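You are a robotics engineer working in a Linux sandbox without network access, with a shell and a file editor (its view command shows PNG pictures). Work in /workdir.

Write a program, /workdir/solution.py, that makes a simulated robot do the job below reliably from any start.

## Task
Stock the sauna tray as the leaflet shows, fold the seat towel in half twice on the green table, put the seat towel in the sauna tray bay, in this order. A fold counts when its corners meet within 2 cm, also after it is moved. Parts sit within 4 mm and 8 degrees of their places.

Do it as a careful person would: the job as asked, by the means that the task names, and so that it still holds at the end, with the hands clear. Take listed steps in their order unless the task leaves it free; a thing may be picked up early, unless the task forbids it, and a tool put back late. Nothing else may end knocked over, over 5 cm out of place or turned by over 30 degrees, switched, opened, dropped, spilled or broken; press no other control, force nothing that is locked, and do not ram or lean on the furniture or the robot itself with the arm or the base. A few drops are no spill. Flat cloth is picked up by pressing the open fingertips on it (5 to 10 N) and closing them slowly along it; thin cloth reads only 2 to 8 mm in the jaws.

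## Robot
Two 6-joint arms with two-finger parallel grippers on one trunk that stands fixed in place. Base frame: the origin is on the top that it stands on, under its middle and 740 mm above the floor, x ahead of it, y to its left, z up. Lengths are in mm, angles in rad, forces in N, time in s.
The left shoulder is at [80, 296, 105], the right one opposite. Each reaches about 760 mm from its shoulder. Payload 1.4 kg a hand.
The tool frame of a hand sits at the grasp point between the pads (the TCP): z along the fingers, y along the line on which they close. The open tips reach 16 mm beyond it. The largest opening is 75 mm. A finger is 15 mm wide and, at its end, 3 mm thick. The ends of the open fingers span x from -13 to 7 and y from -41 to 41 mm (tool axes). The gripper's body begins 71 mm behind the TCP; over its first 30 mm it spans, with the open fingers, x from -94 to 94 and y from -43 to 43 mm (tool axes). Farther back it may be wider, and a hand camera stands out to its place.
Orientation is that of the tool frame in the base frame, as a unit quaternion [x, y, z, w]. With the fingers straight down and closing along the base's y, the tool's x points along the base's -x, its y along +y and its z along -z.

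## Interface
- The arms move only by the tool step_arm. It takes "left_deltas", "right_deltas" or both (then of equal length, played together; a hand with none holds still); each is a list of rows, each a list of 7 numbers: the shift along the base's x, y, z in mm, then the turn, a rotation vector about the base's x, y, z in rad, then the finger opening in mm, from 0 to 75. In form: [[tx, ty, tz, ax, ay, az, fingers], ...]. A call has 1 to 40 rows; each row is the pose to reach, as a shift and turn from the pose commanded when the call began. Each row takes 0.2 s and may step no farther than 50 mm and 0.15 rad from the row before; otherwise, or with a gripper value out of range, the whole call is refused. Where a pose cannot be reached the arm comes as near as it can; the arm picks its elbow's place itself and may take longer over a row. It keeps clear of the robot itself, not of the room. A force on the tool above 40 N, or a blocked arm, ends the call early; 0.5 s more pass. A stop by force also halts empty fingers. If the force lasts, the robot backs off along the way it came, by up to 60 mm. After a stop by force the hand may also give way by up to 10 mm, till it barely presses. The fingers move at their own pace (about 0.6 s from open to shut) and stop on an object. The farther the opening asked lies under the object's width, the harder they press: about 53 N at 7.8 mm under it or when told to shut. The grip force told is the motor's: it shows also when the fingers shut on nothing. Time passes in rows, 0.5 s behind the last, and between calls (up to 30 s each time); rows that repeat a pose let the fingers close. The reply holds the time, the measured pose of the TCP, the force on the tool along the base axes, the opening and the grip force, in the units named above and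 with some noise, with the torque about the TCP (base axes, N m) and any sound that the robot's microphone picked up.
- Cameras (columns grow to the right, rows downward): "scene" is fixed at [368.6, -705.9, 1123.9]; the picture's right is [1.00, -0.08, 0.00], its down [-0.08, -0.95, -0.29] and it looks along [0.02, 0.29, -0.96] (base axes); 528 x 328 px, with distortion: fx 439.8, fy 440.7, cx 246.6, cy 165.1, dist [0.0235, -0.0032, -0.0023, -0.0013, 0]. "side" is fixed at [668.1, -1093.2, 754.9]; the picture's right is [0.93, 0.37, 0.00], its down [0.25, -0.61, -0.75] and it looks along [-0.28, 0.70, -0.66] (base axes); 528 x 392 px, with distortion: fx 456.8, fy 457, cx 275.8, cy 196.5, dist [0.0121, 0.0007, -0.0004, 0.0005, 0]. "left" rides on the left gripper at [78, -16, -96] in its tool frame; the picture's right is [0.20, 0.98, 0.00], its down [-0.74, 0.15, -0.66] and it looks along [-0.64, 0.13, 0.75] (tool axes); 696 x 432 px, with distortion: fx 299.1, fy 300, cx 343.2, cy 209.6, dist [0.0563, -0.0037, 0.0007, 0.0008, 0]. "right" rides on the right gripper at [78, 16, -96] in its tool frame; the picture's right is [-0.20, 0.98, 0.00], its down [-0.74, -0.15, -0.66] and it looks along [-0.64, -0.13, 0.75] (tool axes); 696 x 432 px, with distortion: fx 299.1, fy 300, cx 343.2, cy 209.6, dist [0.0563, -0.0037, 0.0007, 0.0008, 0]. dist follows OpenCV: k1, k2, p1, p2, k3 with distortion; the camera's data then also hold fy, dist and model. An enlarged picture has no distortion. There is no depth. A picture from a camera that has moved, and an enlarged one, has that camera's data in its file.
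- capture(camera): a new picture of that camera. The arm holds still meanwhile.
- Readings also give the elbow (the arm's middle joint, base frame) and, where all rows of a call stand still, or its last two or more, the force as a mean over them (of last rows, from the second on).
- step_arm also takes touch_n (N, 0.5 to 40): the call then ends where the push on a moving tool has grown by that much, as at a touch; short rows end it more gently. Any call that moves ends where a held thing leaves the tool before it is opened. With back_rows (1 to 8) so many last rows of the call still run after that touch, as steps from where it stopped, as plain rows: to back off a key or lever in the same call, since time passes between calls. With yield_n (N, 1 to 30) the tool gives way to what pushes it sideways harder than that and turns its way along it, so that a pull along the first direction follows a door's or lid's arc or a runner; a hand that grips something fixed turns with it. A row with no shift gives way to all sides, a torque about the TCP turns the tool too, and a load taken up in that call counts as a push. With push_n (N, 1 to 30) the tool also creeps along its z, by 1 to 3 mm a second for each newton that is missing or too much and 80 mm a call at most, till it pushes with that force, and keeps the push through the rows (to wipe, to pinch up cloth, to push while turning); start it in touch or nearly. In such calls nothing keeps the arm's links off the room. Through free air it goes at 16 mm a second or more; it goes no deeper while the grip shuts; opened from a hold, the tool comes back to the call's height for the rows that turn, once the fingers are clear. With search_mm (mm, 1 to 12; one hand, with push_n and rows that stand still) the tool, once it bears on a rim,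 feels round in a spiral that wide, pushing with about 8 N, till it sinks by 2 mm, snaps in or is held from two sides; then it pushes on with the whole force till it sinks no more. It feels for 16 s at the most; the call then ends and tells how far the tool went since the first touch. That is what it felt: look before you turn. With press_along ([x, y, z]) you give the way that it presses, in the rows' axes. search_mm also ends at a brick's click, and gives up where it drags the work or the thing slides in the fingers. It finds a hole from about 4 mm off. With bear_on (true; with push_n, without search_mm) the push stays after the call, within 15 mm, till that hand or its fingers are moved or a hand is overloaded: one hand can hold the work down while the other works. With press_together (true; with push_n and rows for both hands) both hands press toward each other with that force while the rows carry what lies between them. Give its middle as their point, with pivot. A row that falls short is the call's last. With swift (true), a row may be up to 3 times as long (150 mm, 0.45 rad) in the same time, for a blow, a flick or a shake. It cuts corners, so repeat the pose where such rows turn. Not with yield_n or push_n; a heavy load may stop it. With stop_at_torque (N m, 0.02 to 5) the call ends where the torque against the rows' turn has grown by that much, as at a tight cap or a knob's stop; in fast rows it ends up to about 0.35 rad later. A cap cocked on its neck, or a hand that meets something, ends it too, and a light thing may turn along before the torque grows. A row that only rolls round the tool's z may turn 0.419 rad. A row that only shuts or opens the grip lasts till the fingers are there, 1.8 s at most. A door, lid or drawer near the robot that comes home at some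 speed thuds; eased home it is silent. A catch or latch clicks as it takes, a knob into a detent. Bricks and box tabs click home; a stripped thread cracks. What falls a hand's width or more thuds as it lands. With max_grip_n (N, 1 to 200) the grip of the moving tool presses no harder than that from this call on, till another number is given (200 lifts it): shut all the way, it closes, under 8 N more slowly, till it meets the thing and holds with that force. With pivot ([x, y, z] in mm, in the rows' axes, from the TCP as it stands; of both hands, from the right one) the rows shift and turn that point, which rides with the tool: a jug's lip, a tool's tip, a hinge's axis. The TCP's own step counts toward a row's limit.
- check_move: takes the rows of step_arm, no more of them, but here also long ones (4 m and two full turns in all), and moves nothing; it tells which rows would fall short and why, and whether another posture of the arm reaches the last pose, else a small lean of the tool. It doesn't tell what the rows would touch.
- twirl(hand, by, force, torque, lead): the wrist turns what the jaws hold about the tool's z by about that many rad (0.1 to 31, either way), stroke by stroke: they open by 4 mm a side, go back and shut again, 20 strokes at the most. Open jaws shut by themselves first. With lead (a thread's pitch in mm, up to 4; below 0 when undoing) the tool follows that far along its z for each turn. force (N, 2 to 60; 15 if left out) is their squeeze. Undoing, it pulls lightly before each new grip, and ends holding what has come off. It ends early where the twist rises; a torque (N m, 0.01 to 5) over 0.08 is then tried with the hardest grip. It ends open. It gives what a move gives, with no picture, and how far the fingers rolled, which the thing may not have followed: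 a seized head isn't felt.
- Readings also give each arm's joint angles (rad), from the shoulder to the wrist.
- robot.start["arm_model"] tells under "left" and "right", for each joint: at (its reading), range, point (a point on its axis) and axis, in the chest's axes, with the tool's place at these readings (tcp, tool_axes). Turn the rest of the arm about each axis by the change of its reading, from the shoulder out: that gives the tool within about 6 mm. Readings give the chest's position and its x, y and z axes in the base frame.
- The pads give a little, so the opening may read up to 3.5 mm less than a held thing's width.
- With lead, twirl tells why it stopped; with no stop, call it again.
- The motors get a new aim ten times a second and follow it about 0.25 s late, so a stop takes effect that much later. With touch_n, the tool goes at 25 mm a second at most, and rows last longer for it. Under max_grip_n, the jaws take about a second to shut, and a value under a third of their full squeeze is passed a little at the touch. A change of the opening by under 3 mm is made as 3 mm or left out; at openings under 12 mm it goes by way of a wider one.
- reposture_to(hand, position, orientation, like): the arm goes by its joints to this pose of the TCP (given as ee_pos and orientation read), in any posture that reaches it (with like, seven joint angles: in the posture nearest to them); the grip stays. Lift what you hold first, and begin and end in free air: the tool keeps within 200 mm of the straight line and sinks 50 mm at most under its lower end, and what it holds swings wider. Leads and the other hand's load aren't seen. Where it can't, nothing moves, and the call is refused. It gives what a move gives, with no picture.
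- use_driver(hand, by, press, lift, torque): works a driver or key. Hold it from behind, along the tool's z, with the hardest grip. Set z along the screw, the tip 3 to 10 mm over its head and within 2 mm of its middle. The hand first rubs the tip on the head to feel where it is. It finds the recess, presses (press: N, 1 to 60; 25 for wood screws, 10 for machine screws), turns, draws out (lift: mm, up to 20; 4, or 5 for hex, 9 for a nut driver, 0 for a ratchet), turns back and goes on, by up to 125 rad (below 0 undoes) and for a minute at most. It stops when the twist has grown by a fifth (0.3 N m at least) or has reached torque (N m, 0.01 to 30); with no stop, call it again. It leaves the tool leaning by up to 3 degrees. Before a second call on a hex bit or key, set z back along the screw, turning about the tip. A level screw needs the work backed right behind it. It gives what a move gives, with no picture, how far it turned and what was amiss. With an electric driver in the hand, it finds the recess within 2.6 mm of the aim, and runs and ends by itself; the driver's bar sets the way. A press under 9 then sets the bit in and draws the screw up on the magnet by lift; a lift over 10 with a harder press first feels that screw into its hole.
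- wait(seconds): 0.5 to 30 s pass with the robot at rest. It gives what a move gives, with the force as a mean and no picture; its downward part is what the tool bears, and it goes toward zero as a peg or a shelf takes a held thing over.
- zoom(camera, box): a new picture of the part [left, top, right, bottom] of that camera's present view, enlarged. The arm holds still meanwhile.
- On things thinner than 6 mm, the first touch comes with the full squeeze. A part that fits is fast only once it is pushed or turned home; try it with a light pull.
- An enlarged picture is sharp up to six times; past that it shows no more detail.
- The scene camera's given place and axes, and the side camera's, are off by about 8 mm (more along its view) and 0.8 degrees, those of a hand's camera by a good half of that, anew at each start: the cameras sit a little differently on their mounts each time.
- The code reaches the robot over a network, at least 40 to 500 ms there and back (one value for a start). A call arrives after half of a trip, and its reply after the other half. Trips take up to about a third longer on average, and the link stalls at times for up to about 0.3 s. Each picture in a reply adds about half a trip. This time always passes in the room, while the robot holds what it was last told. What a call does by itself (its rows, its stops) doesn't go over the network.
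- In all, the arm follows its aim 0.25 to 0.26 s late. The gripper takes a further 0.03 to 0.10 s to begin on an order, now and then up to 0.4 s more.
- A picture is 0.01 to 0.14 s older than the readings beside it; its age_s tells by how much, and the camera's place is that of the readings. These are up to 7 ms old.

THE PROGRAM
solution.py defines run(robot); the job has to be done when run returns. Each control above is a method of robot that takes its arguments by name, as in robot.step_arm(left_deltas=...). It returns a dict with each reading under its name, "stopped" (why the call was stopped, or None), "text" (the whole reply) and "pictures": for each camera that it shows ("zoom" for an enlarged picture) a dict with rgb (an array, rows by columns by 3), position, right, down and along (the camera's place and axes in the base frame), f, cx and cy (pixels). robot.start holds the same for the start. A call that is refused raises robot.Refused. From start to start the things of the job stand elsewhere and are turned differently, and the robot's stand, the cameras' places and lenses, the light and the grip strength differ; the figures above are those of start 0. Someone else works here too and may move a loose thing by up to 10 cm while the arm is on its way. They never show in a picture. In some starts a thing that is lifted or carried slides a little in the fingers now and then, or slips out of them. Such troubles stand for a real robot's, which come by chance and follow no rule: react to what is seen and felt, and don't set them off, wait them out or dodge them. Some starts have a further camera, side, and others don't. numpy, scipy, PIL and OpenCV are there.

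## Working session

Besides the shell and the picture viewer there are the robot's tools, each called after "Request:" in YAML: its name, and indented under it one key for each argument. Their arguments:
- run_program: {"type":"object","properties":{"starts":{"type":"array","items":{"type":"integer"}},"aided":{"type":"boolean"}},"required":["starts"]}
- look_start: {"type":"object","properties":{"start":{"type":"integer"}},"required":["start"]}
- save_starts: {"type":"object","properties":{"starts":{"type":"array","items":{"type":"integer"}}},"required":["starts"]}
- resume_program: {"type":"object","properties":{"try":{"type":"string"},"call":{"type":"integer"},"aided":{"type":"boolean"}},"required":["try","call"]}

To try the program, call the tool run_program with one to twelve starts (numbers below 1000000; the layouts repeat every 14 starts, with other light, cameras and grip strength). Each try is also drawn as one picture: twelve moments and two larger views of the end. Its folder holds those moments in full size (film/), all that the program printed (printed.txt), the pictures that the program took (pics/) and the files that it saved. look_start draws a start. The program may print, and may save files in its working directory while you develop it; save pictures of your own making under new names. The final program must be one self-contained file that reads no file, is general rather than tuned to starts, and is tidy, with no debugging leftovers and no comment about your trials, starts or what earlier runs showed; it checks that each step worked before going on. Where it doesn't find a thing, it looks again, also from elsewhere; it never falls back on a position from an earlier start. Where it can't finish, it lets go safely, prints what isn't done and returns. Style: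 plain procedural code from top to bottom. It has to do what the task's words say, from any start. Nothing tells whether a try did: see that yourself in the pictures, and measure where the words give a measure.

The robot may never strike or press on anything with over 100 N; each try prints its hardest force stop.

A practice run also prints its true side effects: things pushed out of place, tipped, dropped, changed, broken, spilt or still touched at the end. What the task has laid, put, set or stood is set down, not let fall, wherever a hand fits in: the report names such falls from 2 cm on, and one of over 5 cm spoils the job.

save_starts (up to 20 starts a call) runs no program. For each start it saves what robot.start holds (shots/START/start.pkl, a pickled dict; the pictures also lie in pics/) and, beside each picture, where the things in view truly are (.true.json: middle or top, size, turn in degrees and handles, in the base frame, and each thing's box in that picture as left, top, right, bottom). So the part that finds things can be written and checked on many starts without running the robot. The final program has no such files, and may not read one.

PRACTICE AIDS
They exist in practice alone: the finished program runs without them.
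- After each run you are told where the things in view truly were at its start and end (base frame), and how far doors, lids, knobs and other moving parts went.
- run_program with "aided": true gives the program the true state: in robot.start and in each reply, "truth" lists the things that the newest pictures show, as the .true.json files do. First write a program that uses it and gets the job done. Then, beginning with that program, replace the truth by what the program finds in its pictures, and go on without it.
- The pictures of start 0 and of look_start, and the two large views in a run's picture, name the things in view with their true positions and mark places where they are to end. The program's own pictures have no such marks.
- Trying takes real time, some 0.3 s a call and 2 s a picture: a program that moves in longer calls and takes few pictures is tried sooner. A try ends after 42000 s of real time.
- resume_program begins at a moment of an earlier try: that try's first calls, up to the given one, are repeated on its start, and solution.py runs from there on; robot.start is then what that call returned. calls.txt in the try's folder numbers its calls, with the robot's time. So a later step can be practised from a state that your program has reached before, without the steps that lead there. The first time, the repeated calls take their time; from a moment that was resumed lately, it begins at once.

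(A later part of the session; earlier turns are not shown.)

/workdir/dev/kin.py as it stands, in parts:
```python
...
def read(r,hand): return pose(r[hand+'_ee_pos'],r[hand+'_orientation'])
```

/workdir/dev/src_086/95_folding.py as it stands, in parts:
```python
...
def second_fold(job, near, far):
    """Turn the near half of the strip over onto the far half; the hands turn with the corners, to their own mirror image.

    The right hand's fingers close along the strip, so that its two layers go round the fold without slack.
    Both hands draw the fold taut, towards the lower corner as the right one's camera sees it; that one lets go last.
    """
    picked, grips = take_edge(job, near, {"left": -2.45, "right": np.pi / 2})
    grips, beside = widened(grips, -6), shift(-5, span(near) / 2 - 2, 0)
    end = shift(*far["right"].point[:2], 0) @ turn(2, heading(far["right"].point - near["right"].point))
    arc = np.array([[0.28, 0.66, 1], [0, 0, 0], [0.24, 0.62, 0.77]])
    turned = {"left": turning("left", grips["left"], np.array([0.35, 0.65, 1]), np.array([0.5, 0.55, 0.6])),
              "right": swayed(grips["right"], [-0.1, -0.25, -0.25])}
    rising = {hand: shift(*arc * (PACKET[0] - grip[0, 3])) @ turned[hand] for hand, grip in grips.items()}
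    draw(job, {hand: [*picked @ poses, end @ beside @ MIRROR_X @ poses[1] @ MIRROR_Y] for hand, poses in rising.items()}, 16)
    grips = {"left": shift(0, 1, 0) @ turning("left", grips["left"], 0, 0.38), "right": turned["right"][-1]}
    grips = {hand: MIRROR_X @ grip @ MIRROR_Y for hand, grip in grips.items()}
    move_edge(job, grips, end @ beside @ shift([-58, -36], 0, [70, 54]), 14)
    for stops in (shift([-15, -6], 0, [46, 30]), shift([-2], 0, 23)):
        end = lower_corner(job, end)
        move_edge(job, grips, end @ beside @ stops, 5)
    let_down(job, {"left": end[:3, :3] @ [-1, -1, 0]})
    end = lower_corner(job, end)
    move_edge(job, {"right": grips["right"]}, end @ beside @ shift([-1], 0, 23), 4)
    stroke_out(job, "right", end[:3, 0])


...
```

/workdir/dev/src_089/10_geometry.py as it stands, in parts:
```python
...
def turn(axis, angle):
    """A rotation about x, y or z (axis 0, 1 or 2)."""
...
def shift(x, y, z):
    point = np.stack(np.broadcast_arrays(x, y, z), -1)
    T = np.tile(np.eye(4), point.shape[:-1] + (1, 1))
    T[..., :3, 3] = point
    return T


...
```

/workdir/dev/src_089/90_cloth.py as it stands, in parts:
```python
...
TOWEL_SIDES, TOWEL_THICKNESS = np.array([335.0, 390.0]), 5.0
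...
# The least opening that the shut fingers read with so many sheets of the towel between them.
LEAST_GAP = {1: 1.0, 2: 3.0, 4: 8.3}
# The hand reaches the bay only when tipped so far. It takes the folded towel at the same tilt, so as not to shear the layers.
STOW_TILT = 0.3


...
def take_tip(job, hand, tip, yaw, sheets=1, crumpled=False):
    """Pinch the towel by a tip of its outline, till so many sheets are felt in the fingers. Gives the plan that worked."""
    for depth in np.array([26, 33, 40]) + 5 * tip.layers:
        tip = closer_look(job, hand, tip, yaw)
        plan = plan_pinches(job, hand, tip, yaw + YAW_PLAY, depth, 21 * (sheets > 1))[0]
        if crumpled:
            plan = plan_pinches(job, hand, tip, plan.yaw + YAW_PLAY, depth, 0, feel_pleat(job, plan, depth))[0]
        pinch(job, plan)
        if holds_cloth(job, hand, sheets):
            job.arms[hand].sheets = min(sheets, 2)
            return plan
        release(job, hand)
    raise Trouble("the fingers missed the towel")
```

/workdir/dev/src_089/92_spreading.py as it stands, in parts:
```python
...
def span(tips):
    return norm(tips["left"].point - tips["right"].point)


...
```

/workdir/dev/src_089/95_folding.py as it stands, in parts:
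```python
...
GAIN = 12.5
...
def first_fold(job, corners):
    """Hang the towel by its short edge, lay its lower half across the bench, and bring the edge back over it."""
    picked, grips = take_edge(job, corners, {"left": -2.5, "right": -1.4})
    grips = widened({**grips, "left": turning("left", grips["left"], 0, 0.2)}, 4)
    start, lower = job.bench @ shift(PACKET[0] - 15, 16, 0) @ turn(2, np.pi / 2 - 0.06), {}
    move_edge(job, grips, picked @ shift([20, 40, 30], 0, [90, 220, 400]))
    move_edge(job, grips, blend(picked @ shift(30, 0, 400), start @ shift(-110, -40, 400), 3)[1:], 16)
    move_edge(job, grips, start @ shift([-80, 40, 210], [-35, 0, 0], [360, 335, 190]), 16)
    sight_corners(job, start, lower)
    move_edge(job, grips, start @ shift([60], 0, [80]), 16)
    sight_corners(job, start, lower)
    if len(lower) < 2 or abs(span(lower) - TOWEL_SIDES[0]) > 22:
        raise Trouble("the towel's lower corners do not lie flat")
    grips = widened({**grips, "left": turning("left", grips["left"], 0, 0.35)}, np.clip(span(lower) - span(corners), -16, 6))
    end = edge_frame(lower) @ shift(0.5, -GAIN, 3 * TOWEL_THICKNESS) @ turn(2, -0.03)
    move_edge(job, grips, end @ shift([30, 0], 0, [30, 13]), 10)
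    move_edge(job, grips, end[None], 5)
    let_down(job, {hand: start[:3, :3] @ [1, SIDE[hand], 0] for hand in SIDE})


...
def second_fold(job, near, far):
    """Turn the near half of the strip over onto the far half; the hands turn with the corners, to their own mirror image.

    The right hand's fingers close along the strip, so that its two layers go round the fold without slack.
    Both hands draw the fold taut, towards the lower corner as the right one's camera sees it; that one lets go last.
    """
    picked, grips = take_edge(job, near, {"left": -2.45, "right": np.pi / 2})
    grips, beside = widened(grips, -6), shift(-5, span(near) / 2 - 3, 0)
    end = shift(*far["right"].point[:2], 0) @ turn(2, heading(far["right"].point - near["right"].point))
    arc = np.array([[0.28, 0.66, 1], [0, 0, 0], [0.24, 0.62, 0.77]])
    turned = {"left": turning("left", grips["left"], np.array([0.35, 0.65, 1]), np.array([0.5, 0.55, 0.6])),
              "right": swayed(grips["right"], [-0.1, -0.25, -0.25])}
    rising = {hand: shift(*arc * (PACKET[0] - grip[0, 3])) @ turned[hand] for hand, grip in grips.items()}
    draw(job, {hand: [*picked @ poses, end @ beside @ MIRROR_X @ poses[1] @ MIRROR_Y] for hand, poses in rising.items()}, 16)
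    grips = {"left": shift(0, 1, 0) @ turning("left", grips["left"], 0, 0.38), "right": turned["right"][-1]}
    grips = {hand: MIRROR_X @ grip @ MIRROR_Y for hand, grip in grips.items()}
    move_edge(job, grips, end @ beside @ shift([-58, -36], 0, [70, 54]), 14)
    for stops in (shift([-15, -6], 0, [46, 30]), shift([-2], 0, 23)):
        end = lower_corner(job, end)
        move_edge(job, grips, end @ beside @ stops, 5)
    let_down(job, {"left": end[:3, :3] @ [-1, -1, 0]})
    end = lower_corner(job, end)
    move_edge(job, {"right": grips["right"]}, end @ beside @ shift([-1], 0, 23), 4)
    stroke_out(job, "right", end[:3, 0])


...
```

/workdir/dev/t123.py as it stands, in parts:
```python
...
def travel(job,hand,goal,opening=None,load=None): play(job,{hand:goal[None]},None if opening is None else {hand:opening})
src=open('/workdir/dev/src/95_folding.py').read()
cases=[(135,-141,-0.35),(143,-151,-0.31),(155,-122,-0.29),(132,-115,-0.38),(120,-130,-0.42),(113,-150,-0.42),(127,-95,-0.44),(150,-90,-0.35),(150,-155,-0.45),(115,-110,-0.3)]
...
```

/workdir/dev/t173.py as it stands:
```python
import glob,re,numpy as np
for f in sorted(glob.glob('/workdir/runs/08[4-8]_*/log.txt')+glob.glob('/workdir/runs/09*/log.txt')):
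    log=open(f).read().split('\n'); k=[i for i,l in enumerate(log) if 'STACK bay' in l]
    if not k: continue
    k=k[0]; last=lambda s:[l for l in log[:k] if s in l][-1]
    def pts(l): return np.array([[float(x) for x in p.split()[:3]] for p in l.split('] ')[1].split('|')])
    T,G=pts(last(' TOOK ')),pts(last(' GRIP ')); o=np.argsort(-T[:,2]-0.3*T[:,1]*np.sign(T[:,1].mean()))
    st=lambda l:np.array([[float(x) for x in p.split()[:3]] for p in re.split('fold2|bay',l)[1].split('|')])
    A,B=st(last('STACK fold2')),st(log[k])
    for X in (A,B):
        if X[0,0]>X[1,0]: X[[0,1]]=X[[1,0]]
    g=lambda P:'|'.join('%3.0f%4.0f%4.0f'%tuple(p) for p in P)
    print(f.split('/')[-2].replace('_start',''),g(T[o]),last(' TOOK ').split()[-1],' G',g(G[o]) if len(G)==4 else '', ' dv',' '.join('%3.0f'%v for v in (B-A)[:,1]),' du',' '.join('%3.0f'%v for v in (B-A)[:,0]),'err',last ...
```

```bash
cd /workdir/dev && cat ed.py && python - <<'EOF'
import re
def sub(f,a,b):
    s=open(f).read(); assert s.count(a)==1,(a,s.count(a)); open(f,'w').write(s.replace(a,b))
F='src/95_folding.py'; C='src/90_cloth.py'
sub(F,"np.clip(span(lower) - span(corners), -16, 6))","np.clip(span(lower) - span(corners) - 2, -16, 6))")
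sub(F,"shift(0.5, -GAIN, 3 * TOWEL_THICKNESS) @ turn(2, -0.03)","shift(-2, -GAIN, 3 * TOWEL_THICKNESS) @ turn(2, -0.016)")
sub(F,"shift(-5, span(near) / 2 - 3, 0)","shift(-5, span(near) / 2 - 2, 0)")
sub(F,'"left": shift(0, 1, 0) @ turning','"left": shift(0, 3, 0) @ turning')
sub(C,"""LEAST_GAP = {1: 1.0, 2: 3.0, 4: 8.3}
""","""LEAST_GAP = {1: 1.0, 2: 3.0, 4: 8.3}
# How deep inside a corner of so many layers the fingers pin it, and how much further along their closing line for so many loose sheets.
PIN_DEPTH, PIN_FURTHER = {1: 31, 2: 36, 4: 52}, {1: 0, 2: 21, 4: 17}
""")
sub(C,"np.array([26, 33, 40]) + 5 * tip.layers","PIN_DEPTH[tip.layers] + np.array([0, 7, 14])")
sub(C,"21 * (sheets > 1)","PIN_FURTHER[sheets]")
EOF
grep -n "layers" src/92_spreading.py | cut -c1-160; python names.py; cd ..; sh dev/build.sh dev/xlib.py
```

```text
def edit(p,*pairs):
    p='/workdir/dev/src/'+p if '/' not in p else p; s=open(p).read()
    for a,b in pairs:
        assert a in s,(p,a)
        s=s.replace(a,b)
    open(p,'w').write(s)
def swap(p,start,end,new):
    p='/workdir/dev/src/'+p; s=open(p).read()
    a=s.index(start); b=s.index(end,a+1) if end else len(s)
    open(p,'w').write(s[:a]+new+s[b:])
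unused ['run'] twice ['i'] lines 2702
```

Request:
run_program:
  starts: [207,321,313,225,234,227,230,232]
  aided: true

```text
start 207: the program ran to its end; ended at 913 s after 525 calls; force stops 0; side effects: none; picture: runs/100_start207/film.png
truly, at the start (base frame, mm): tar shampoo bottle middle [280.0, -460.0, 57.0], turned -133.0 degrees; lotion bottle middle [419.0, -204.0, 52.0], turned -52.0 degrees; birch scent bottle middle [304.0, -328.0, 49.0], turned 95.0 degrees; sauna honey bottle middle [175.0, -342.0, 40.0], turned 51.0 degrees; tar soap bar middle [350.0, -264.0, 35.0], turned -135.0 degrees; sauna sand timer middle [374.0, -346.0, 9.0], turned -49.0 degrees; nail brush middle [199.0, -427.0, 43.0], turned -88.0 degrees; pumice stone middle [234.0, -389.0, 38.0], turned -64.0 degrees; seat towel middle [276.0, -142.0, 21.0], its own corners [[243.0, -131.0, 3.0], [152.0, -144.0, 4.0], [249.0, -253.0, 4.0], [352.0, -19.0, 3.0]], 28% lying open; green table top [375.0, -191.0, 0.0], turned -45.0 degrees; sauna tray bay top [541.0, -463.0, 5.0], turned -45.0 degrees; sauna tray middle [502.0, -502.0, 15.0], turned -45.0 degrees
truly, at the end (base frame, mm): tar shampoo bottle middle [466.0, -675.0, 63.0], turned -134.0 degrees; lotion bottle middle [331.0, -538.0, 58.0], turned -84.0 degrees; birch scent bottle middle [421.0, -630.0, 55.0], turned -56.0 degrees; sauna honey bottle middle [376.0, -585.0, 46.0], turned -40.0 degrees; tar soap bar middle [505.0, -629.0, 41.0], turned -46.0 degrees; sauna sand timer middle [459.0, -581.0, 71.0], turned -45.0 degrees; nail brush middle [418.0, -542.0, 49.0], turned -45.0 degrees; pumice stone middle [372.0, -496.0, 44.0], turned -46.0 degrees; seat towel middle [532.0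, -459.0, 18.0], its own corners [[544.0, -585.0, 19.0], [542.0, -586.0, 12.0], [535.0, -577.0, 9.0], [535.0, -579.0, 26.0]], 26% lying open; green table top [375.0, -191.0, 0.0], turned -45.0 degrees; sauna tray bay top [541.0, -463.0, 5.0], turned -45.0 degrees
Trying again: the soap slipped in the fingers.
The tray is stocked, and the folded towel lies in its bay.
525 t913 END cpu 115 rss 466 8

start 321: the program ran to its end; ended at 1194 s after 562 calls; force stops 0; side effects: none; picture: runs/100_start321/film.png
truly, at the start (base frame, mm): tar shampoo bottle middle [446.0, -171.0, 57.0], turned -172.0 degrees; lotion bottle middle [266.0, -372.0, 52.0], turned -109.0 degrees; birch scent bottle middle [258.0, -497.0, 49.0], turned 87.0 degrees; sauna honey bottle middle [221.0, -420.0, 40.0], turned -56.0 degrees; tar soap bar middle [302.0, -447.0, 35.0], turned -28.0 degrees; sauna sand timer middle [441.0, -292.0, 9.0], turned -46.0 degrees; nail brush middle [399.0, -223.0, 43.0], turned -173.0 degrees; pumice stone middle [377.0, -371.0, 38.0], turned -64.0 degrees; seat towel middle [232.0, -166.0, 21.0], its own corners [[199.0, -159.0, 3.0], [106.0, -171.0, 4.0], [215.0, -284.0, 6.0], [327.0, -31.0, 3.0]], 29% lying open; green table top [375.0, -191.0, 0.0], turned -45.0 degrees; sauna tray bay top [541.0, -463.0, 5.0], turned -45.0 degrees; sauna tray middle [502.0, -502.0, 15.0], turned -45.0 degrees
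truly, at the end (base frame, mm): tar shampoo bottle middle [466.0, -675.0, 63.0], turned 143.0 degrees; lotion bottle middle [331.0, -538.0, 58.0], turned -141.0 degrees; birch scent bottle middle [423.0, -629.0, 55.0], turned 57.0 degrees; sauna honey bottle middle [376.0, -584.0, 46.0], turned -132.0 degrees; tar soap bar middle [506.0, -627.0, 41.0], turned -45.0 degrees; sauna sand timer middle [459.0, -581.0, 71.0], turned -45.0 degrees; nail brush middle [418.0, -542.0, 49.0], turned -45.0 degrees; pumice stone middle [373.0, -496.0, 44.0], turned -45.0 degrees; seat towel middle [536.0, -462.0, 18.0], its own corners [[545.0, -591.0, 20.0], [546.0, -587.0, 15.0], [544.0, -580.0, 9.0], [535.0, -582.0, 27.0]], 27% lying open; green table top [375.0, -191.0, 0.0], turned -45.0 degrees; sauna tray bay top [541.0, -463.0, 5.0], turned -45.0 degrees
Trying again: the sand timer slipped in the fingers.
Trying again: the lotion bottle has slid in the fingers.
The tray is stocked, and the folded towel lies in its bay.
562 t1192 END cpu 130 rss 441 8

start 313: the program ran to its end; ended at 1929 s after 837 calls; force stops 0; side effects: none; picture: runs/100_start313/film.png
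truly, at the start (base frame, mm): tar shampoo bottle middle [388.0, -264.0, 57.0], turned -25.0 degrees; lotion bottle middle [365.0, -385.0, 52.0], turned -46.0 degrees; birch scent bottle middle [437.0, -216.0, 49.0], turned 81.0 degrees; sauna honey bottle middle [242.0, -450.0, 40.0], turned 152.0 degrees; tar soap bar middle [311.0, -420.0, 35.0], turned -40.0 degrees; sauna sand timer middle [450.0, -310.0, 9.0], turned -46.0 degrees; nail brush middle [344.0, -304.0, 43.0], turned 30.0 degrees; pumice stone middle [219.0, -338.0, 38.0], turned 52.0 degrees; seat towel middle [266.0, -129.0, 20.0], its own corners [[229.0, -116.0, 3.0], [138.0, -130.0, 7.0], [237.0, -246.0, 4.0], [341.0, -3.0, 3.0]], 28% lying open; green table top [375.0, -191.0, 0.0], turned -45.0 degrees; sauna tray bay top [541.0, -463.0, 5.0], turned -45.0 degrees; sauna tray middle [502.0, -502.0, 15.0], turned -45.0 degrees
truly, at the end (base frame, mm): tar shampoo bottle middle [466.0, -675.0, 63.0], turned -55.0 degrees; lotion bottle middle [331.0, -539.0, 58.0], turned -77.0 degrees; birch scent bottle middle [423.0, -629.0, 55.0], turned -175.0 degrees; sauna honey bottle middle [377.0, -587.0, 46.0], turned -164.0 degrees; tar soap bar middle [505.0, -628.0, 41.0], turned -45.0 degrees; sauna sand timer middle [460.0, -582.0, 71.0], turned -45.0 degrees; nail brush middle [418.0, -542.0, 49.0], turned -46.0 degrees; pumice stone middle [373.0, -496.0, 44.0], turned -44.0 degrees; seat towel middle [532.0, -455.0, 18.0], its own corners [[536.0, -572.0, 9.0], [513.0, -573.0, 27.0], [526.0, -585.0, 14.0], [537.0, -578.0, 14.0]], 26% lying open; green table top [375.0, -191.0, 0.0], turned -45.0 degrees; sauna tray bay top [542.0, -463.0, 5.0], turned -45.0 degrees
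The tray is stocked, and the folded towel lies in its bay.
837 t1927 END cpu 112 rss 462 8

start 225: the program ran to its end; ended at 944 s after 515 calls; force stops 0; side effects: none; picture: runs/100_start225/film.png
truly, at the start (base frame, mm): tar shampoo bottle middle [466.0, -176.0, 57.0], turned 115.0 degrees; lotion bottle middle [417.0, -241.0, 52.0], turned -8.0 degrees; birch scent bottle middle [280.0, -426.0, 49.0], turned 175.0 degrees; sauna honey bottle middle [140.0, -359.0, 40.0], turned -57.0 degrees; tar soap bar middle [357.0, -401.0, 35.0], turned -115.0 degrees; sauna sand timer middle [437.0, -313.0, 9.0], turned -37.0 degrees; nail brush middle [351.0, -314.0, 43.0], turned 159.0 degrees; pumice stone middle [233.0, -380.0, 38.0], turned -74.0 degrees; seat towel middle [233.0, -166.0, 21.0], its own corners [[197.0, -155.0, 3.0], [108.0, -168.0, 4.0], [208.0, -282.0, 5.0], [326.0, -29.0, 3.0]], 29% lying open; green table top [375.0, -191.0, 0.0], turned -45.0 degrees; sauna tray bay top [541.0, -463.0, 5.0], turned -45.0 degrees; sauna tray middle [502.0, -502.0, 15.0], turned -45.0 degrees
truly, at the end (base frame, mm): tar shampoo bottle middle [466.0, -675.0, 63.0], turned 71.0 degrees; lotion bottle middle [330.0, -538.0, 58.0], turned -55.0 degrees; birch scent bottle middle [420.0, -629.0, 55.0], turned 130.0 degrees; sauna honey bottle middle [376.0, -585.0, 46.0], turned 37.0 degrees; tar soap bar middle [506.0, -628.0, 41.0], turned 135.0 degrees; sauna sand timer middle [459.0, -582.0, 71.0], turned -45.0 degrees; nail brush middle [418.0, -540.0, 49.0], turned -45.0 degrees; pumice stone middle [373.0, -497.0, 44.0], turned -44.0 degrees; seat towel middle [532.0, -458.0, 18.0], its own corners [[545.0, -585.0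, 19.0], [548.0, -583.0, 14.0], [546.0, -575.0, 9.0], [535.0, -580.0, 24.0]], 27% lying open; green table top [375.0, -191.0, 0.0], turned -45.0 degrees; sauna tray bay top [541.0, -463.0, 5.0], turned -45.0 degrees
The tray is stocked, and the folded towel lies in its bay.
515 t944 END cpu 120 rss 455 8

start 234: the program ran to its end; ended at 1016 s after 558 calls; force stops 0; side effects: none; picture: runs/100_start234/film.png
truly, at the start (base frame, mm): tar shampoo bottle middle [376.0, -264.0, 57.0], turned 66.0 degrees; lotion bottle middle [357.0, -399.0, 52.0], turned -63.0 degrees; birch scent bottle middle [216.0, -346.0, 49.0], turned -41.0 degrees; sauna honey bottle middle [273.0, -443.0, 40.0], turned 39.0 degrees; tar soap bar middle [231.0, -405.0, 35.0], turned 30.0 degrees; sauna sand timer middle [463.0, -269.0, 9.0], turned -42.0 degrees; nail brush middle [391.0, -353.0, 43.0], turned 93.0 degrees; pumice stone middle [172.0, -389.0, 38.0], turned 58.0 degrees; seat towel middle [230.0, -118.0, 22.0], its own corners [[203.0, -99.0, 3.0], [110.0, -88.0, 5.0], [171.0, -218.0, 5.0], [370.0, -20.0, 3.0]], 29% lying open; green table top [375.0, -191.0, 0.0], turned -45.0 degrees; sauna tray bay top [541.0, -463.0, 5.0], turned -45.0 degrees; sauna tray middle [502.0, -502.0, 15.0], turned -45.0 degrees
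truly, at the end (base frame, mm): tar shampoo bottle middle [467.0, -674.0, 63.0], turned 35.0 degrees; lotion bottle middle [330.0, -538.0, 58.0], turned -94.0 degrees; birch scent bottle middle [421.0, -629.0, 55.0], turned 19.0 degrees; sauna honey bottle middle [377.0, -586.0, 46.0], turned 51.0 degrees; tar soap bar middle [506.0, -627.0, 41.0], turned -45.0 degrees; sauna sand timer middle [459.0, -581.0, 71.0], turned -45.0 degrees; nail brush middle [419.0, -541.0, 49.0], turned -45.0 degrees; pumice stone middle [373.0, -496.0, 44.0], turned 134.0 degrees; seat towel middle [535.0, -457.0, 18.0], its own corners [[542.0, -585.0, 20.0], [543.0, -584.0, 14.0], [538.0, -576.0, 9.0], [532.0, -577.0, 27.0]], 26% lying open; green table top [375.0, -191.0, 0.0], turned -45.0 degrees; sauna tray bay top [541.0, -463.0, 5.0], turned -45.0 degrees
Trying again: the soap has slid in the fingers.
Trying again: the sand timer does not go into its pocket.
The tray is stocked, and the folded towel lies in its bay.
558 t1016 END cpu 117 rss 425 8

start 227: the program ran to its end; ended at 1140 s after 542 calls; force stops 0; side effects: none; picture: runs/100_start227/film.png
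truly, at the start (base frame, mm): tar shampoo bottle middle [389.0, -237.0, 57.0], turned 175.0 degrees; lotion bottle middle [214.0, -383.0, 52.0], turned 178.0 degrees; birch scent bottle middle [288.0, -411.0, 49.0], turned -101.0 degrees; sauna honey bottle middle [158.0, -332.0, 40.0], turned 169.0 degrees; tar soap bar middle [381.0, -367.0, 35.0], turned 99.0 degrees; sauna sand timer middle [453.0, -283.0, 9.0], turned -45.0 degrees; nail brush middle [314.0, -304.0, 43.0], turned -63.0 degrees; pumice stone middle [256.0, -505.0, 38.0], turned 50.0 degrees; seat towel middle [253.0, -141.0, 22.0], its own corners [[225.0, -122.0, 3.0], [132.0, -112.0, 5.0], [191.0, -238.0, 6.0], [366.0, -44.0, 3.0]], 27% lying open; green table top [375.0, -191.0, 0.0], turned -45.0 degrees; sauna tray bay top [541.0, -463.0, 5.0], turned -45.0 degrees; sauna tray middle [502.0, -502.0, 15.0], turned -45.0 degrees
truly, at the end (base frame, mm): tar shampoo bottle middle [466.0, -675.0, 63.0], turned 128.0 degrees; lotion bottle middle [329.0, -538.0, 58.0], turned 163.0 degrees; birch scent bottle middle [421.0, -630.0, 55.0], turned 3.0 degrees; sauna honey bottle middle [376.0, -584.0, 46.0], turned 33.0 degrees; tar soap bar middle [506.0, -627.0, 41.0], turned 135.0 degrees; sauna sand timer middle [458.0, -582.0, 71.0], turned -46.0 degrees; nail brush middle [418.0, -542.0, 49.0], turned -45.0 degrees; pumice stone middle [374.0, -497.0, 44.0], turned -45.0 degrees; seat towel middle [531.0, -459.0, 17.0], its own corners [[540.0, -586.0, 20.0], [537.0, -586.0, 13.0], [527.0, -579.0, 9.0], [528.0, -580.0, 26.0]], 26% lying open; green table top [375.0, -191.0, 0.0], turned -45.0 degrees; sauna tray bay top [541.0, -463.0, 5.0], turned -45.0 degrees
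Trying again: the pumice stone slipped in the fingers.
The tray is stocked, and the folded towel lies in its bay.
542 t1138 END cpu 124 rss 444 8

start 230: the program ran to its end; ended at 1124 s after 500 calls; force stops 0; side effects: none; picture: runs/100_start230/film.png
truly, at the start (base frame, mm): tar shampoo bottle middle [371.0, -255.0, 57.0], turned -62.0 degrees; lotion bottle middle [395.0, -372.0, 52.0], turned 45.0 degrees; birch scent bottle middle [248.0, -354.0, 49.0], turned -20.0 degrees; sauna honey bottle middle [198.0, -441.0, 40.0], turned 47.0 degrees; tar soap bar middle [298.0, -384.0, 35.0], turned 28.0 degrees; sauna sand timer middle [476.0, -253.0, 9.0], turned -35.0 degrees; nail brush middle [330.0, -333.0, 43.0], turned -30.0 degrees; pumice stone middle [159.0, -283.0, 38.0], turned -147.0 degrees; seat towel middle [230.0, -108.0, 20.0], its own corners [[192.0, -101.0, 3.0], [103.0, -118.0, 4.0], [221.0, -235.0, 4.0], [339.0, 27.0, 3.0]], 32% lying open; green table top [375.0, -191.0, 0.0], turned -45.0 degrees; sauna tray bay top [541.0, -463.0, 5.0], turned -45.0 degrees; sauna tray middle [502.0, -502.0, 15.0], turned -45.0 degrees; leaflet middle [778.0, -270.0, 133.0], turned -44.0 degrees
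truly, at the end (base frame, mm): tar shampoo bottle middle [466.0, -675.0, 63.0], turned -105.0 degrees; lotion bottle middle [332.0, -538.0, 58.0], turned 3.0 degrees; birch scent bottle middle [422.0, -628.0, 55.0], turned 116.0 degrees; sauna honey bottle middle [377.0, -587.0, 46.0], turned 107.0 degrees; tar soap bar middle [505.0, -629.0, 41.0], turned -45.0 degrees; sauna sand timer middle [459.0, -581.0, 71.0], turned -45.0 degrees; nail brush middle [417.0, -542.0, 49.0], turned -46.0 degrees; pumice stone middle [372.0, -496.0, 44.0], turned -45.0 degrees; seat towel middle [534.0, -459.0, 18.0], its own corners [[537.0, -587.0, 20.0], [542.0, -585.0, 13.0], [533.0, -577.0, 9.0], [534.0, -578.0, 28.0]], 26% lying open; green table top [375.0, -191.0, 0.0], turned -45.0 degrees; sauna tray bay top [541.0, -463.0, 5.0], turned -45.0 degrees
The tray is stocked, and the folded towel lies in its bay.
500 t1123 END cpu 129 rss 479 8

start 232: the program ran to its end; ended at 998 s after 549 calls; force stops 0; side effects: none; picture: runs/100_start232/film.png
truly, at the start (base frame, mm): tar shampoo bottle middle [317.0, -431.0, 57.0], turned 14.0 degrees; lotion bottle middle [381.0, -381.0, 52.0], turned -130.0 degrees; birch scent bottle middle [232.0, -488.0, 49.0], turned -176.0 degrees; sauna honey bottle middle [282.0, -367.0, 40.0], turned -59.0 degrees; tar soap bar middle [173.0, -437.0, 35.0], turned 120.0 degrees; sauna sand timer middle [458.0, -277.0, 9.0], turned -51.0 degrees; nail brush middle [403.0, -198.0, 43.0], turned -158.0 degrees; pumice stone middle [154.0, -278.0, 38.0], turned 53.0 degrees; seat towel middle [223.0, -124.0, 20.0], its own corners [[189.0, -124.0, 3.0], [96.0, -152.0, 8.0], [230.0, -249.0, 3.0], [311.0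, 32.0, 3.0]], 31% lying open; green table top [375.0, -191.0, 0.0], turned -45.0 degrees; sauna tray bay top [541.0, -463.0, 5.0], turned -45.0 degrees; sauna tray middle [502.0, -502.0, 15.0], turned -45.0 degrees; leaflet middle [717.0, -275.0, 133.0], turned -43.0 degrees
truly, at the end (base frame, mm): tar shampoo bottle middle [466.0, -675.0, 63.0], turned 14.0 degrees; lotion bottle middle [331.0, -539.0, 58.0], turned -161.0 degrees; birch scent bottle middle [422.0, -629.0, 55.0], turned 154.0 degrees; sauna honey bottle middle [376.0, -586.0, 46.0], turned -120.0 degrees; tar soap bar middle [506.0, -627.0, 41.0], turned -45.0 degrees; sauna sand timer middle [458.0, -582.0, 71.0], turned -46.0 degrees; nail brush middle [418.0, -542.0, 49.0], turned -45.0 degrees; pumice stone middle [372.0, -496.0, 44.0], turned -45.0 degrees; seat towel middle [530.0, -456.0, 18.0], its own corners [[539.0, -586.0, 19.0], [545.0, -583.0, 13.0], [537.0, -574.0, 9.0], [529.0, -574.0, 29.0]], 26% lying open; green table top [375.0, -191.0, 0.0], turned -45.0 degrees; sauna tray bay top [541.0, -463.0, 5.0], turned -45.0 degrees
The tray is stocked, and the folded towel lies in its bay.
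549 t997 END cpu 121 rss 526 8
```

```bash
cd /workdir && for f in runs/100_start*/log.txt; do echo "== $(echo $f | cut -d/ -f2)"; grep -E "STACK (fold|bay)|CRASH" $f | sed 's/^ *//' | cut -c1-120; done
```

```text
== 100_start207
449 t772 STACK fold1 top-bottom near 12 -3 5 far 12 2 4
492 t854 STACK fold2 -5 -0 3 | 6 2 6 | 5 -1 13 | -7 -1 23 max 13
524 t913 STACK bay -6 0 9 | 5 -1 12 | 6 1 19 | -5 -1 26 max 12
== 100_start225
441 t804 STACK fold1 top-bottom near 9 -4 5 far 8 -2 5
483 t885 STACK fold2 -1 4 3 | 7 2 8 | 4 -4 13 | -9 -2 23 max 16
514 t944 STACK bay -2 6 9 | 5 2 14 | 4 -2 19 | -7 -6 24 max 13
== 100_start227
468 t972 STACK fold1 top-bottom near 12 -3 4 far 12 2 4
511 t1071 STACK fold2 -4 0 3 | 6 1 7 | 6 -1 13 | -7 -1 24 max 13
541 t1138 STACK bay -7 -2 9 | 5 1 13 | 7 3 20 | -5 -2 26 max 15
== 100_start230
425 t954 STACK fold1 top-bottom near 17 -4 7 far 0 0 0
469 t1056 STACK fold2 -5 2 3 | 8 5 4 | 3 -6 16 | -7 -1 23 max 16
499 t1123 STACK bay -6 1 9 | 6 2 13 | 4 -3 20 | -4 1 28 max 12
== 100_start232
470 t844 STACK fold1 top-bottom near 12 -9 5 far 12 3 1
517 t937 STACK fold2 -3 1 3 | 9 3 6 | 5 -6 14 | -10 2 25 max 20
548 t997 STACK bay -4 3 9 | 8 3 13 | 6 -4 19 | -10 -2 29 max 18
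== 100_start234
482 t868 STACK fold1 top-bottom near 10 -6 6 far 9 2 2
528 t958 STACK fold2 -2 1 3 | 6 2 7 | 6 -2 12 | -9 -0 23 max 16
557 t1016 STACK bay -4 3 9 | 5 1 14 | 5 -1 20 | -7 -2 27 max 13
== 100_start313
763 t1753 STACK fold1 top-bottom near 12 -4 15 far 8 -0 2
805 t1854 STACK fold2 -0 4 3 | 9 2 6 | 5 -4 14 | -14 -1 25 max 24
836 t1927 STACK bay 2 9 9 | 4 -7 14 | 7 6 14 | -13 -8 27 max 25
== 100_start321
483 t1016 STACK fold1 top-bottom near 10 -0 13 far 10 -1 6
528 t1120 STACK fold2 -2 3 3 | 7 2 8 | 4 -2 13 | -9 -3 28 max 17
561 t1192 STACK bay -3 5 9 | 4 1 15 | 6 -2 20 | -7 -3 27 max 13
```

```bash
cd /workdir && sed -i "s#glob.glob('/workdir/runs/08\[4-8\]_\*/log.txt')+glob.glob('/workdir/runs/09\*/log.txt')#sum([glob.glob('/workdir/runs/%s_*/log.txt'%a) for a in __import__('sys').argv[1:]],[])#" dev/t173.py && python dev/t173.py 100; grep -E "SPREAD|STRETCH |DRAW_OUT|TAKE_END|FIND_HEM|LAY_OUT|FIRST_FOLD|SECOND|TOOK|GRIP|SIDES|PLEAT" runs/100_start313/log.txt | cut -c1-130; ls runs/100_start313/pics | grep png | tail -30 | tr '\n' ' '
```

```text
100207 -30 -10  25|-41 -14  19|-42 -11   8|-35  -5  -1 13.0  G -20 -14  29|-35 -17  24|-38 -12   9|-31  -2  -3  dv   0  -3   2   0  du  -1  -1   1   2 err #3 err 1.9 -2.
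100225 -39 -17  23|-47 -20  11|-44 -17   1|-38  -7  -9 12.1  G -32 -18  37|-41 -24  27|-43 -16  11|-36  -7  -2  dv   2   0   2  -4  du  -1  -2   0   2 err #3 err 1.4 -0.
100227 -32 -13  24|-42 -18  18|-43 -18   7|-43  -6 -24 12.1  G -22 -16  30|-34 -22  25|-37 -18   9|-40  -4 -21  dv  -2   0   4  -1  du  -3  -1   1   2 err #3 err 3.0 -1.
100230 -30 -17  23|-42 -28  16|-48 -13  -1|-41  -3 -28 11.8  G -24 -20  29|-34 -27  23|-44 -14   1|-39  -3 -26  dv  -1  -3   3   2  du  -1  -2   1   3 err #3 err -2.2 -2
100232 -24 -20  20|-38 -26  13|-44  -9  -3|-31   5 -25 11.7  G -23 -14  27|-34 -19  26|-42  -7   3|-30   7 -21  dv   2   0   2  -4  du  -1  -1   1   0 err #0 err -7.5 1.
100234 -36 -15  23|-45 -19  14|-45 -20   2|-41  -7 -28 12.1  G -28 -18  33|-41 -21  29|-44 -17  12|-42  -4 -20  dv   2  -1   1  -2  du  -2  -1  -1   2 err #3 err 3.5 -0.
100313 -25 -10  24|-35 -16  15|-38  -7  -3|-24   3 -33 12.0  G -24  -4  29|-32 -10  21|-39  -1  -2|-23   6 -34  dv   5  -9  10  -7  du   2  -5   2   1 err #2 err -1.6 -0
100321 -35  -9  26|-44 -15  16|-42 -17   6|-35  -5  -6 12.2  G -29  -8  35|-40 -16  22|-39 -13   9|-32  -0  -8  dv   2  -1   0   0  du  -1  -3   2   2 err #3 err 3.5 -1.
302 t670 SPREAD
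320 t711 PLEAT left 0.0
329 t726 TOOK left [3] 0 -1 11 gap 2.9
342 t755 PLEAT right 3.8
351 t770 TOOK right [2] -0 -3 10 gap 3.6
351 t770 FIND_HEM
360 t797 STRETCH 304
360 t797 LAY_OUT
363 t805 GRIP right [2] -3 2 7 gap 3.1
388 t872 PLEAT left 1.6
398 t888 TOOK left []  gap 4.3
410 t916 PLEAT right 5.0
418 t930 TOOK right []  gap 6.7
418 t930 FIND_HEM
425 t952 STRETCH 317
425 t952 DRAW_OUT left
433 t978 TAKE_END right
447 t1011 PLEAT right 0.6
454 t1024 TOOK right [1] 21 -10 15 gap 2.9
466 t1055 STRETCH 458
466 t1055 DRAW_OUT right
474 t1079 TAKE_END left
488 t1112 PLEAT left 2.3
498 t1130 TOOK left [2] -6 -2 20 gap 4.6
505 t1151 STRETCH 315
505 t1151 DRAW_OUT left
513 t1177 TAKE_END right
527 t1211 PLEAT right 2.4
536 t1226 TOOK right [0] 5 -3 8 gap 2.4
549 t1261 STRETCH 502
549 t1261 DRAW_OUT right
557 t1284 TAKE_END left
570 t1314 PLEAT left 2.9
578 t1327 TOOK left [2] -7 -3 14 gap 4.1
591 t1361 STRETCH 504
596 t1373 TAKE_END right
611 t1405 PLEAT right 0.0
621 t1422 TOOK right [1 3] -43 28 4 | -41 -5 4 gap 5.0
628 t1444 STRETCH 247
628 t1444 DRAW_OUT right
635 t1466 TAKE_END left
647 t1495 PLEAT left 0.7
656 t1510 TOOK left [0 1] -32 -45 -20 | 9 -1 12 gap 3.4
669 t1543 STRETCH 485
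674 t1554 TAKE_END right
691 t1591 PLEAT right 0.0
701 t1607 TOOK right [0] 4 4 10 gap 2.6
708 t1629 STRETCH 291
708 t1629 LAY_OUT
711 t1637 GRIP right [0] 0 4 7 gap 2.4
718 t1655 FIRST_FOLD
730 t1678 TOOK left [2] -6 2 -2 gap 2.6
742 t1702 TOOK right [3] -10 -3 17 gap 3.1
756 t1737 GRIP right [0 3] -4 -20 29 | -8 -1 18 gap 2.6
763 t1753 SIDES 340 344 201 192
763 t1753 SECOND_FOLD
774 t1776 TOOK left []  gap 4.8
786 t1807 TOOK right [1 2] 22 11 10 | 18 -0 -17 gap 6.2
794 t1829 GRIP right [0 1 2 3] 33 -43 33 | 17 8 2 | 14 -2 -17 | 34 -50 30 gap 6.0
805 t1854 SIDES 155 173 202 198
818 t1884 TOOK right [0 1 2 3] -25 -10 24 | -24 3 -33 | -38 -7 -3 | -35 -16 15 gap 12.0
823 t1900 GRIP right [0 1 2 3] -24 -4 29 | -23 6 -34 | -39 -1 -2 | -32 -10 21 gap 11.3
780_left.png 789_zoom.png 793_right.png 801_zoom.png 808_left.png 809_right.png 811_left.png 812_right.png 815_zoom.png 822_scene.png 823_zoom.png 827_left.png 834_zoom.png 839_right.png 846_zoom.png 850_right.png 852_right.png 854_zoom.png 857_right.png 865_scene.png 866_zoom.png 867_zoom.png 868_scene.png 869_zoom.png 873_right.png 879_zoom.png 884_zoom.png 887_zoom.png 897_zoom.png 898_zoom.png 
```

```bash
cd /workdir && cat dev/src/*.py > solution.py && wc solution.py && cd dev && python names.py; cd .. && python -c "import ast;ast.parse(open('solution.py').read())" && ls dev/src && ls runs | tail -12
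```

```text
  2702  18174 140053 solution.py
unused ['run'] twice ['i'] lines 2702
10_geometry.py
15_body.py
20_things.py
30_vision.py
40_arms.py
50_planning.py
60_survey.py
70_grasps.py
80_stocking.py
90_cloth.py
92_spreading.py
95_folding.py
99_run.py
096_start207
097_start207
098_start207
099_start207
100_start207
100_start225
100_start227
100_start230
100_start232
100_start234
100_start313
100_start321
```

```bash
cd /workdir && cat dev/src/95_folding.py
```

```text
# ---------------------------------------------------------------- folding the towel

MIRROR_X, MIRROR_Y = np.diag([-1.0, 1, 1, 1]), np.diag([1.0, -1, 1, 1])
PACKET = TOWEL_SIDES / 2
# Round the second fold, the inner layer gains twice this on the outer one; the first fold shares that out to both its ends.
GAIN = 12.5


def take_edge(job, corners, yaws):
    """Pinch a corner with each hand in turn, at headings that are given in the edge's frame, and better the corners by the closer looks.

    On a short edge the left hand leans back to make room. Gives the edge's frame and the grips in it.
    """
    ahead = heading(edge_frame(corners)[:3, 0])
    plans = {"left": take_tip(job, "left", corners["left"], ahead + yaws["left"])}
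    if span(corners) < 250:
        draw(job, {"left": [shift(0, 0, 5) @ turning("left", plans["left"].grip, 0.25, 0.5)]}, 10)
    plans["right"] = take_tip(job, "right", corners["right"], ahead + yaws["right"], corners["right"].layers)
    corners.update({hand: plan.tip for hand, plan in plans.items()})
    frame = edge_frame(corners)
    return frame, {hand: inv(frame) @ plan.grip for hand, plan in plans.items()}


def widened(grips, more):
    return {hand: shift(0, -SIDE[hand] * more / 2, 0) @ grip for hand, grip in grips.items()}


def move_edge(job, grips, frames, step=22):
    draw(job, {hand: frames @ grip for hand, grip in grips.items()}, step)


def sight_corners(job, frame, corners):
    """Better the corners at the frame's near end by what each hand's own camera sees."""
    for hand in SIDE:
        with suppress(Trouble):
            corner = corners_of(towel_outline(job, [look(job, hand)]), frame, -1)[hand]
            if corner.square or corner.merit > (corners[hand].merit if hand in corners else -0.3):
                corners[hand] = corner


def turning(hand, grip, share, tilt):
    """The grip turned a share of the way to facing the other hand, and tipped by tilt or more, both about the fingertips."""
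    tips, tilt = grip @ shift(0, 0, TIP_LENGTH), np.maximum(tilt + np.arcsin(grip[2, 0]), 0)
    yaw = share * (SIDE[hand] * np.pi / 2 - heading(-grip[:3, 0]))
    return shift(*tips[:3, 3]) @ turn(2, yaw) @ shift(*-tips[:3, 3]) @ tips @ turn(1, -tilt) @ shift(0, 0, -TIP_LENGTH)


def first_fold(job, corners):
    """Hang the towel by its short edge, lay its lower half across the bench, and bring the edge back over it."""
    picked, grips = take_edge(job, corners, {"left": -2.5, "right": -1.4})
    grips = widened({**grips, "left": turning("left", grips["left"], 0, 0.2)}, 4)
    start, lower = job.bench @ shift(PACKET[0] - 15, 16, 0) @ turn(2, np.pi / 2 - 0.06), {}
    move_edge(job, grips, picked @ shift([20, 40, 30], 0, [90, 220, 400]))
    move_edge(job, grips, blend(picked @ shift(30, 0, 400), start @ shift(-110, -40, 400), 3)[1:], 16)
    move_edge(job, grips, start @ shift([-80, 40, 210], [-35, 0, 0], [360, 335, 190]), 16)
    sight_corners(job, start, lower)
    move_edge(job, grips, start @ shift([60], 0, [80]), 16)
    sight_corners(job, start, lower)
    if len(lower) < 2 or abs(span(lower) - TOWEL_SIDES[0]) > 22:
        raise Trouble("the towel's lower corners do not lie flat")
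    grips = widened({**grips, "left": turning("left", grips["left"], 0, 0.35)}, np.clip(span(lower) - span(corners) - 2, -16, 6))
    end = edge_frame(lower) @ shift(-2, -GAIN, 3 * TOWEL_THICKNESS) @ turn(2, -0.016)
    move_edge(job, grips, end @ shift([30, 0], 0, [30, 13]), 10)
    move_edge(job, grips, end[None], 5)
    let_down(job, {hand: start[:3, :3] @ [1, SIDE[hand], 0] for hand in SIDE})


def swayed(grip, angle):
    return grip @ shift(0, 0, TIP_LENGTH) @ turn(0, angle) @ shift(0, 0, -TIP_LENGTH)


def stroke_out(job, hand, outward):
    """Open the fingers outward, and stroke the packet's upturned edge flat with the inner one, as far as there is room."""
    lengths = np.linspace(5, 55, 11)
    openings, drops = np.interp(lengths, [0, 20, 35, 55], [4, 44, 44, 26]), np.interp(lengths, [20, 30], [0, -6])
    path = within_reach(job, hand, shift(*np.outer(outward[:2], lengths), drops) @ tool_now(job, hand))
    count = max(np.cumprod(own_clearance(job, hand, path, 40, solids_but(job))[0] > 3).sum(), 3)
    play(job, {hand: path[:count]}, {hand: openings[:count]})
    glide(job, {hand: [shift(0, 0, 50) @ tool_now(job, hand)]}, 14)


def lower_corner(job, end):
    """A frame that stands about at the strip's far right corner, shifted to where the right hand's camera sees that."""
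    view = look(job, "right")
    points = apply(inv(end), unproject(view, np.argwhere(towel_mask(job, view)[0])[:, ::-1], 1.6 * TOWEL_THICKNESS))[:, :2]
    points = points[norm(points, axis=1) < 40]
    return end @ shift(*points[(points @ [1, -0.5]).argmax()], 0)


def second_fold(job, near, far):
    """Turn the near half of the strip over onto the far half; the hands turn with the corners, to their own mirror image.

    The right hand's fingers close along the strip, so that its two layers go round the fold without slack.
    Both hands draw the fold taut, towards the lower corner as the right one's camera sees it; that one lets go last.
    """
    picked, grips = take_edge(job, near, {"left": -2.45, "right": np.pi / 2})
    grips, beside = widened(grips, -6), shift(-5, span(near) / 2 - 2, 0)
    end = shift(*far["right"].point[:2], 0) @ turn(2, heading(far["right"].point - near["right"].point))
    arc = np.array([[0.28, 0.66, 1], [0, 0, 0], [0.24, 0.62, 0.77]])
    turned = {"left": turning("left", grips["left"], np.array([0.35, 0.65, 1]), np.array([0.5, 0.55, 0.6])),
              "right": swayed(grips["right"], [-0.1, -0.25, -0.25])}
    rising = {hand: shift(*arc * (PACKET[0] - grip[0, 3])) @ turned[hand] for hand, grip in grips.items()}
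    draw(job, {hand: [*picked @ poses, end @ beside @ MIRROR_X @ poses[1] @ MIRROR_Y] for hand, poses in rising.items()}, 16)
    grips = {"left": shift(0, 3, 0) @ turning("left", grips["left"], 0, 0.38), "right": turned["right"][-1]}
    grips = {hand: MIRROR_X @ grip @ MIRROR_Y for hand, grip in grips.items()}
    move_edge(job, grips, end @ beside @ shift([-58, -36], 0, [70, 54]), 14)
    for stops in (shift([-15, -6], 0, [46, 30]), shift([-2], 0, 23)):
        end = lower_corner(job, end)
        move_edge(job, grips, end @ beside @ stops, 5)
    let_down(job, {"left": end[:3, :3] @ [-1, -1, 0]})
    end = lower_corner(job, end)
    move_edge(job, {"right": grips["right"]}, end @ beside @ shift([-1], 0, 23), 4)
    stroke_out(job, "right", end[:3, 0])


def inspect_fold(job):
    """The near and far corners of the folded towel, if they make a rectangle of the right size."""
    for edge in towel_outlines(job, 2 * job.folds):
        near, far = corners_of(edge, job.bench, -1), corners_of(edge, job.bench, 1)
        sides = np.array([[norm(far[hand].point - near[hand].point) for hand in SIDE], [span(near), span(far)]])
        if abs(sides.T - TOWEL_SIDES / [job.folds, 2]).max() < 24:
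            ahead = turn(2, heading(far["right"].point - near["right"].point))[:3, :3]
            for hand, side in SIDE.items():
                near[hand].inward, far[hand].inward = unit(grid([1, -1], [side], [0])) @ ahead.T
            return near, far
    job.folds = 0
    raise Trouble("the fold is not even")


def fold_towel(job):
    """Make the folds that the towel still lacks. Gives the corner at which its own corners meet."""
    if job.folds == 0:
        first_fold(job, spread(job))
        job.folds = 1
    if job.folds == 1:
        second_fold(job, *inspect_fold(job))
        job.folds = 2
    return inspect_fold(job)[1]["right"]


def check_bay(job):
    """See that the towel covers as much of the bay as it should when folded, and leaves the walls free."""
    view = look(job, "scene", around(TRAY, job.tray, 40))
    cloth = np.float32(view.colour[..., 1] - view.colour[..., 0] > -0.42)
    floor = grid(*np.outer(BAY_SIZE, np.linspace(-0.49, 0.49, 40)), [20]) + [*BAY_MIDDLE, 0]
    rim = edge_rectangle(*BAY_MIDDLE, TRAY_SIZE[2], *np.add(BAY_SIZE, 4), 5)[:, :3]
    covered = sample(cloth, project(view, apply(job.tray, floor))).mean()
    overhung = sample(cv2.erode(cloth, np.ones((7, 7))), project(view, apply(job.tray, rim[rim[:, 1] > -50]))).mean()
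    if not 0.8 < covered * np.prod(BAY_SIZE) / PACKET.prod() < 1.5 or overhung > 0.15:
        raise Trouble("the towel does not lie squarely in the bay")


def pat(job, hand):
    """Press flat the corner that a hand has just let down."""
    above = tool_now(job, hand)
    press_down(job, hand, shift(0, 0, -62) @ above, 14)
    glide(job, {hand: [above]})


def stow(job, corner):
    """Scoop up the corner where the folded towel's layers end, and draw it over the bay's wall to its opposite corner."""
    check_tray(job)
    plan = take_tip(job, "right", corner, heading(corner.inward) - 0.75 * np.pi, 4)
    picked = shift(*plan.tip.point[:2], 0) @ turn(2, heading(plan.tip.inward) - 0.75 * np.pi)
    place = job.tray @ shift(*BAY_MIDDLE + PACKET * [0.5, -0.5] - [14, 2], TRAY_FLOOR)
    grip = inv(picked) @ plan.grip
    move_edge(job, {"right": grip}, picked @ shift([0], -10, 30), 8)
    grip = tool_at((grip @ shift(0, 0, TIP_LENGTH))[:3, 3] * [1, 1, 0], heading(-grip[:3, 0]), STOW_TILT) @ shift(0, 0, -TIP_LENGTH)
    move_edge(job, {"right": grip}, np.array([picked @ shift(40, -40, 110), *place @ shift([-150, -50], [160, 48], [130, 70])]), 14)
    move_edge(job, {"right": grip}, place @ shift([0], 0, 4 * TOWEL_THICKNESS), 8)
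    let_down(job, {"right": place[:3, 1]})
    pat(job, "right")
    park(job, "right")
    check_bay(job)
```

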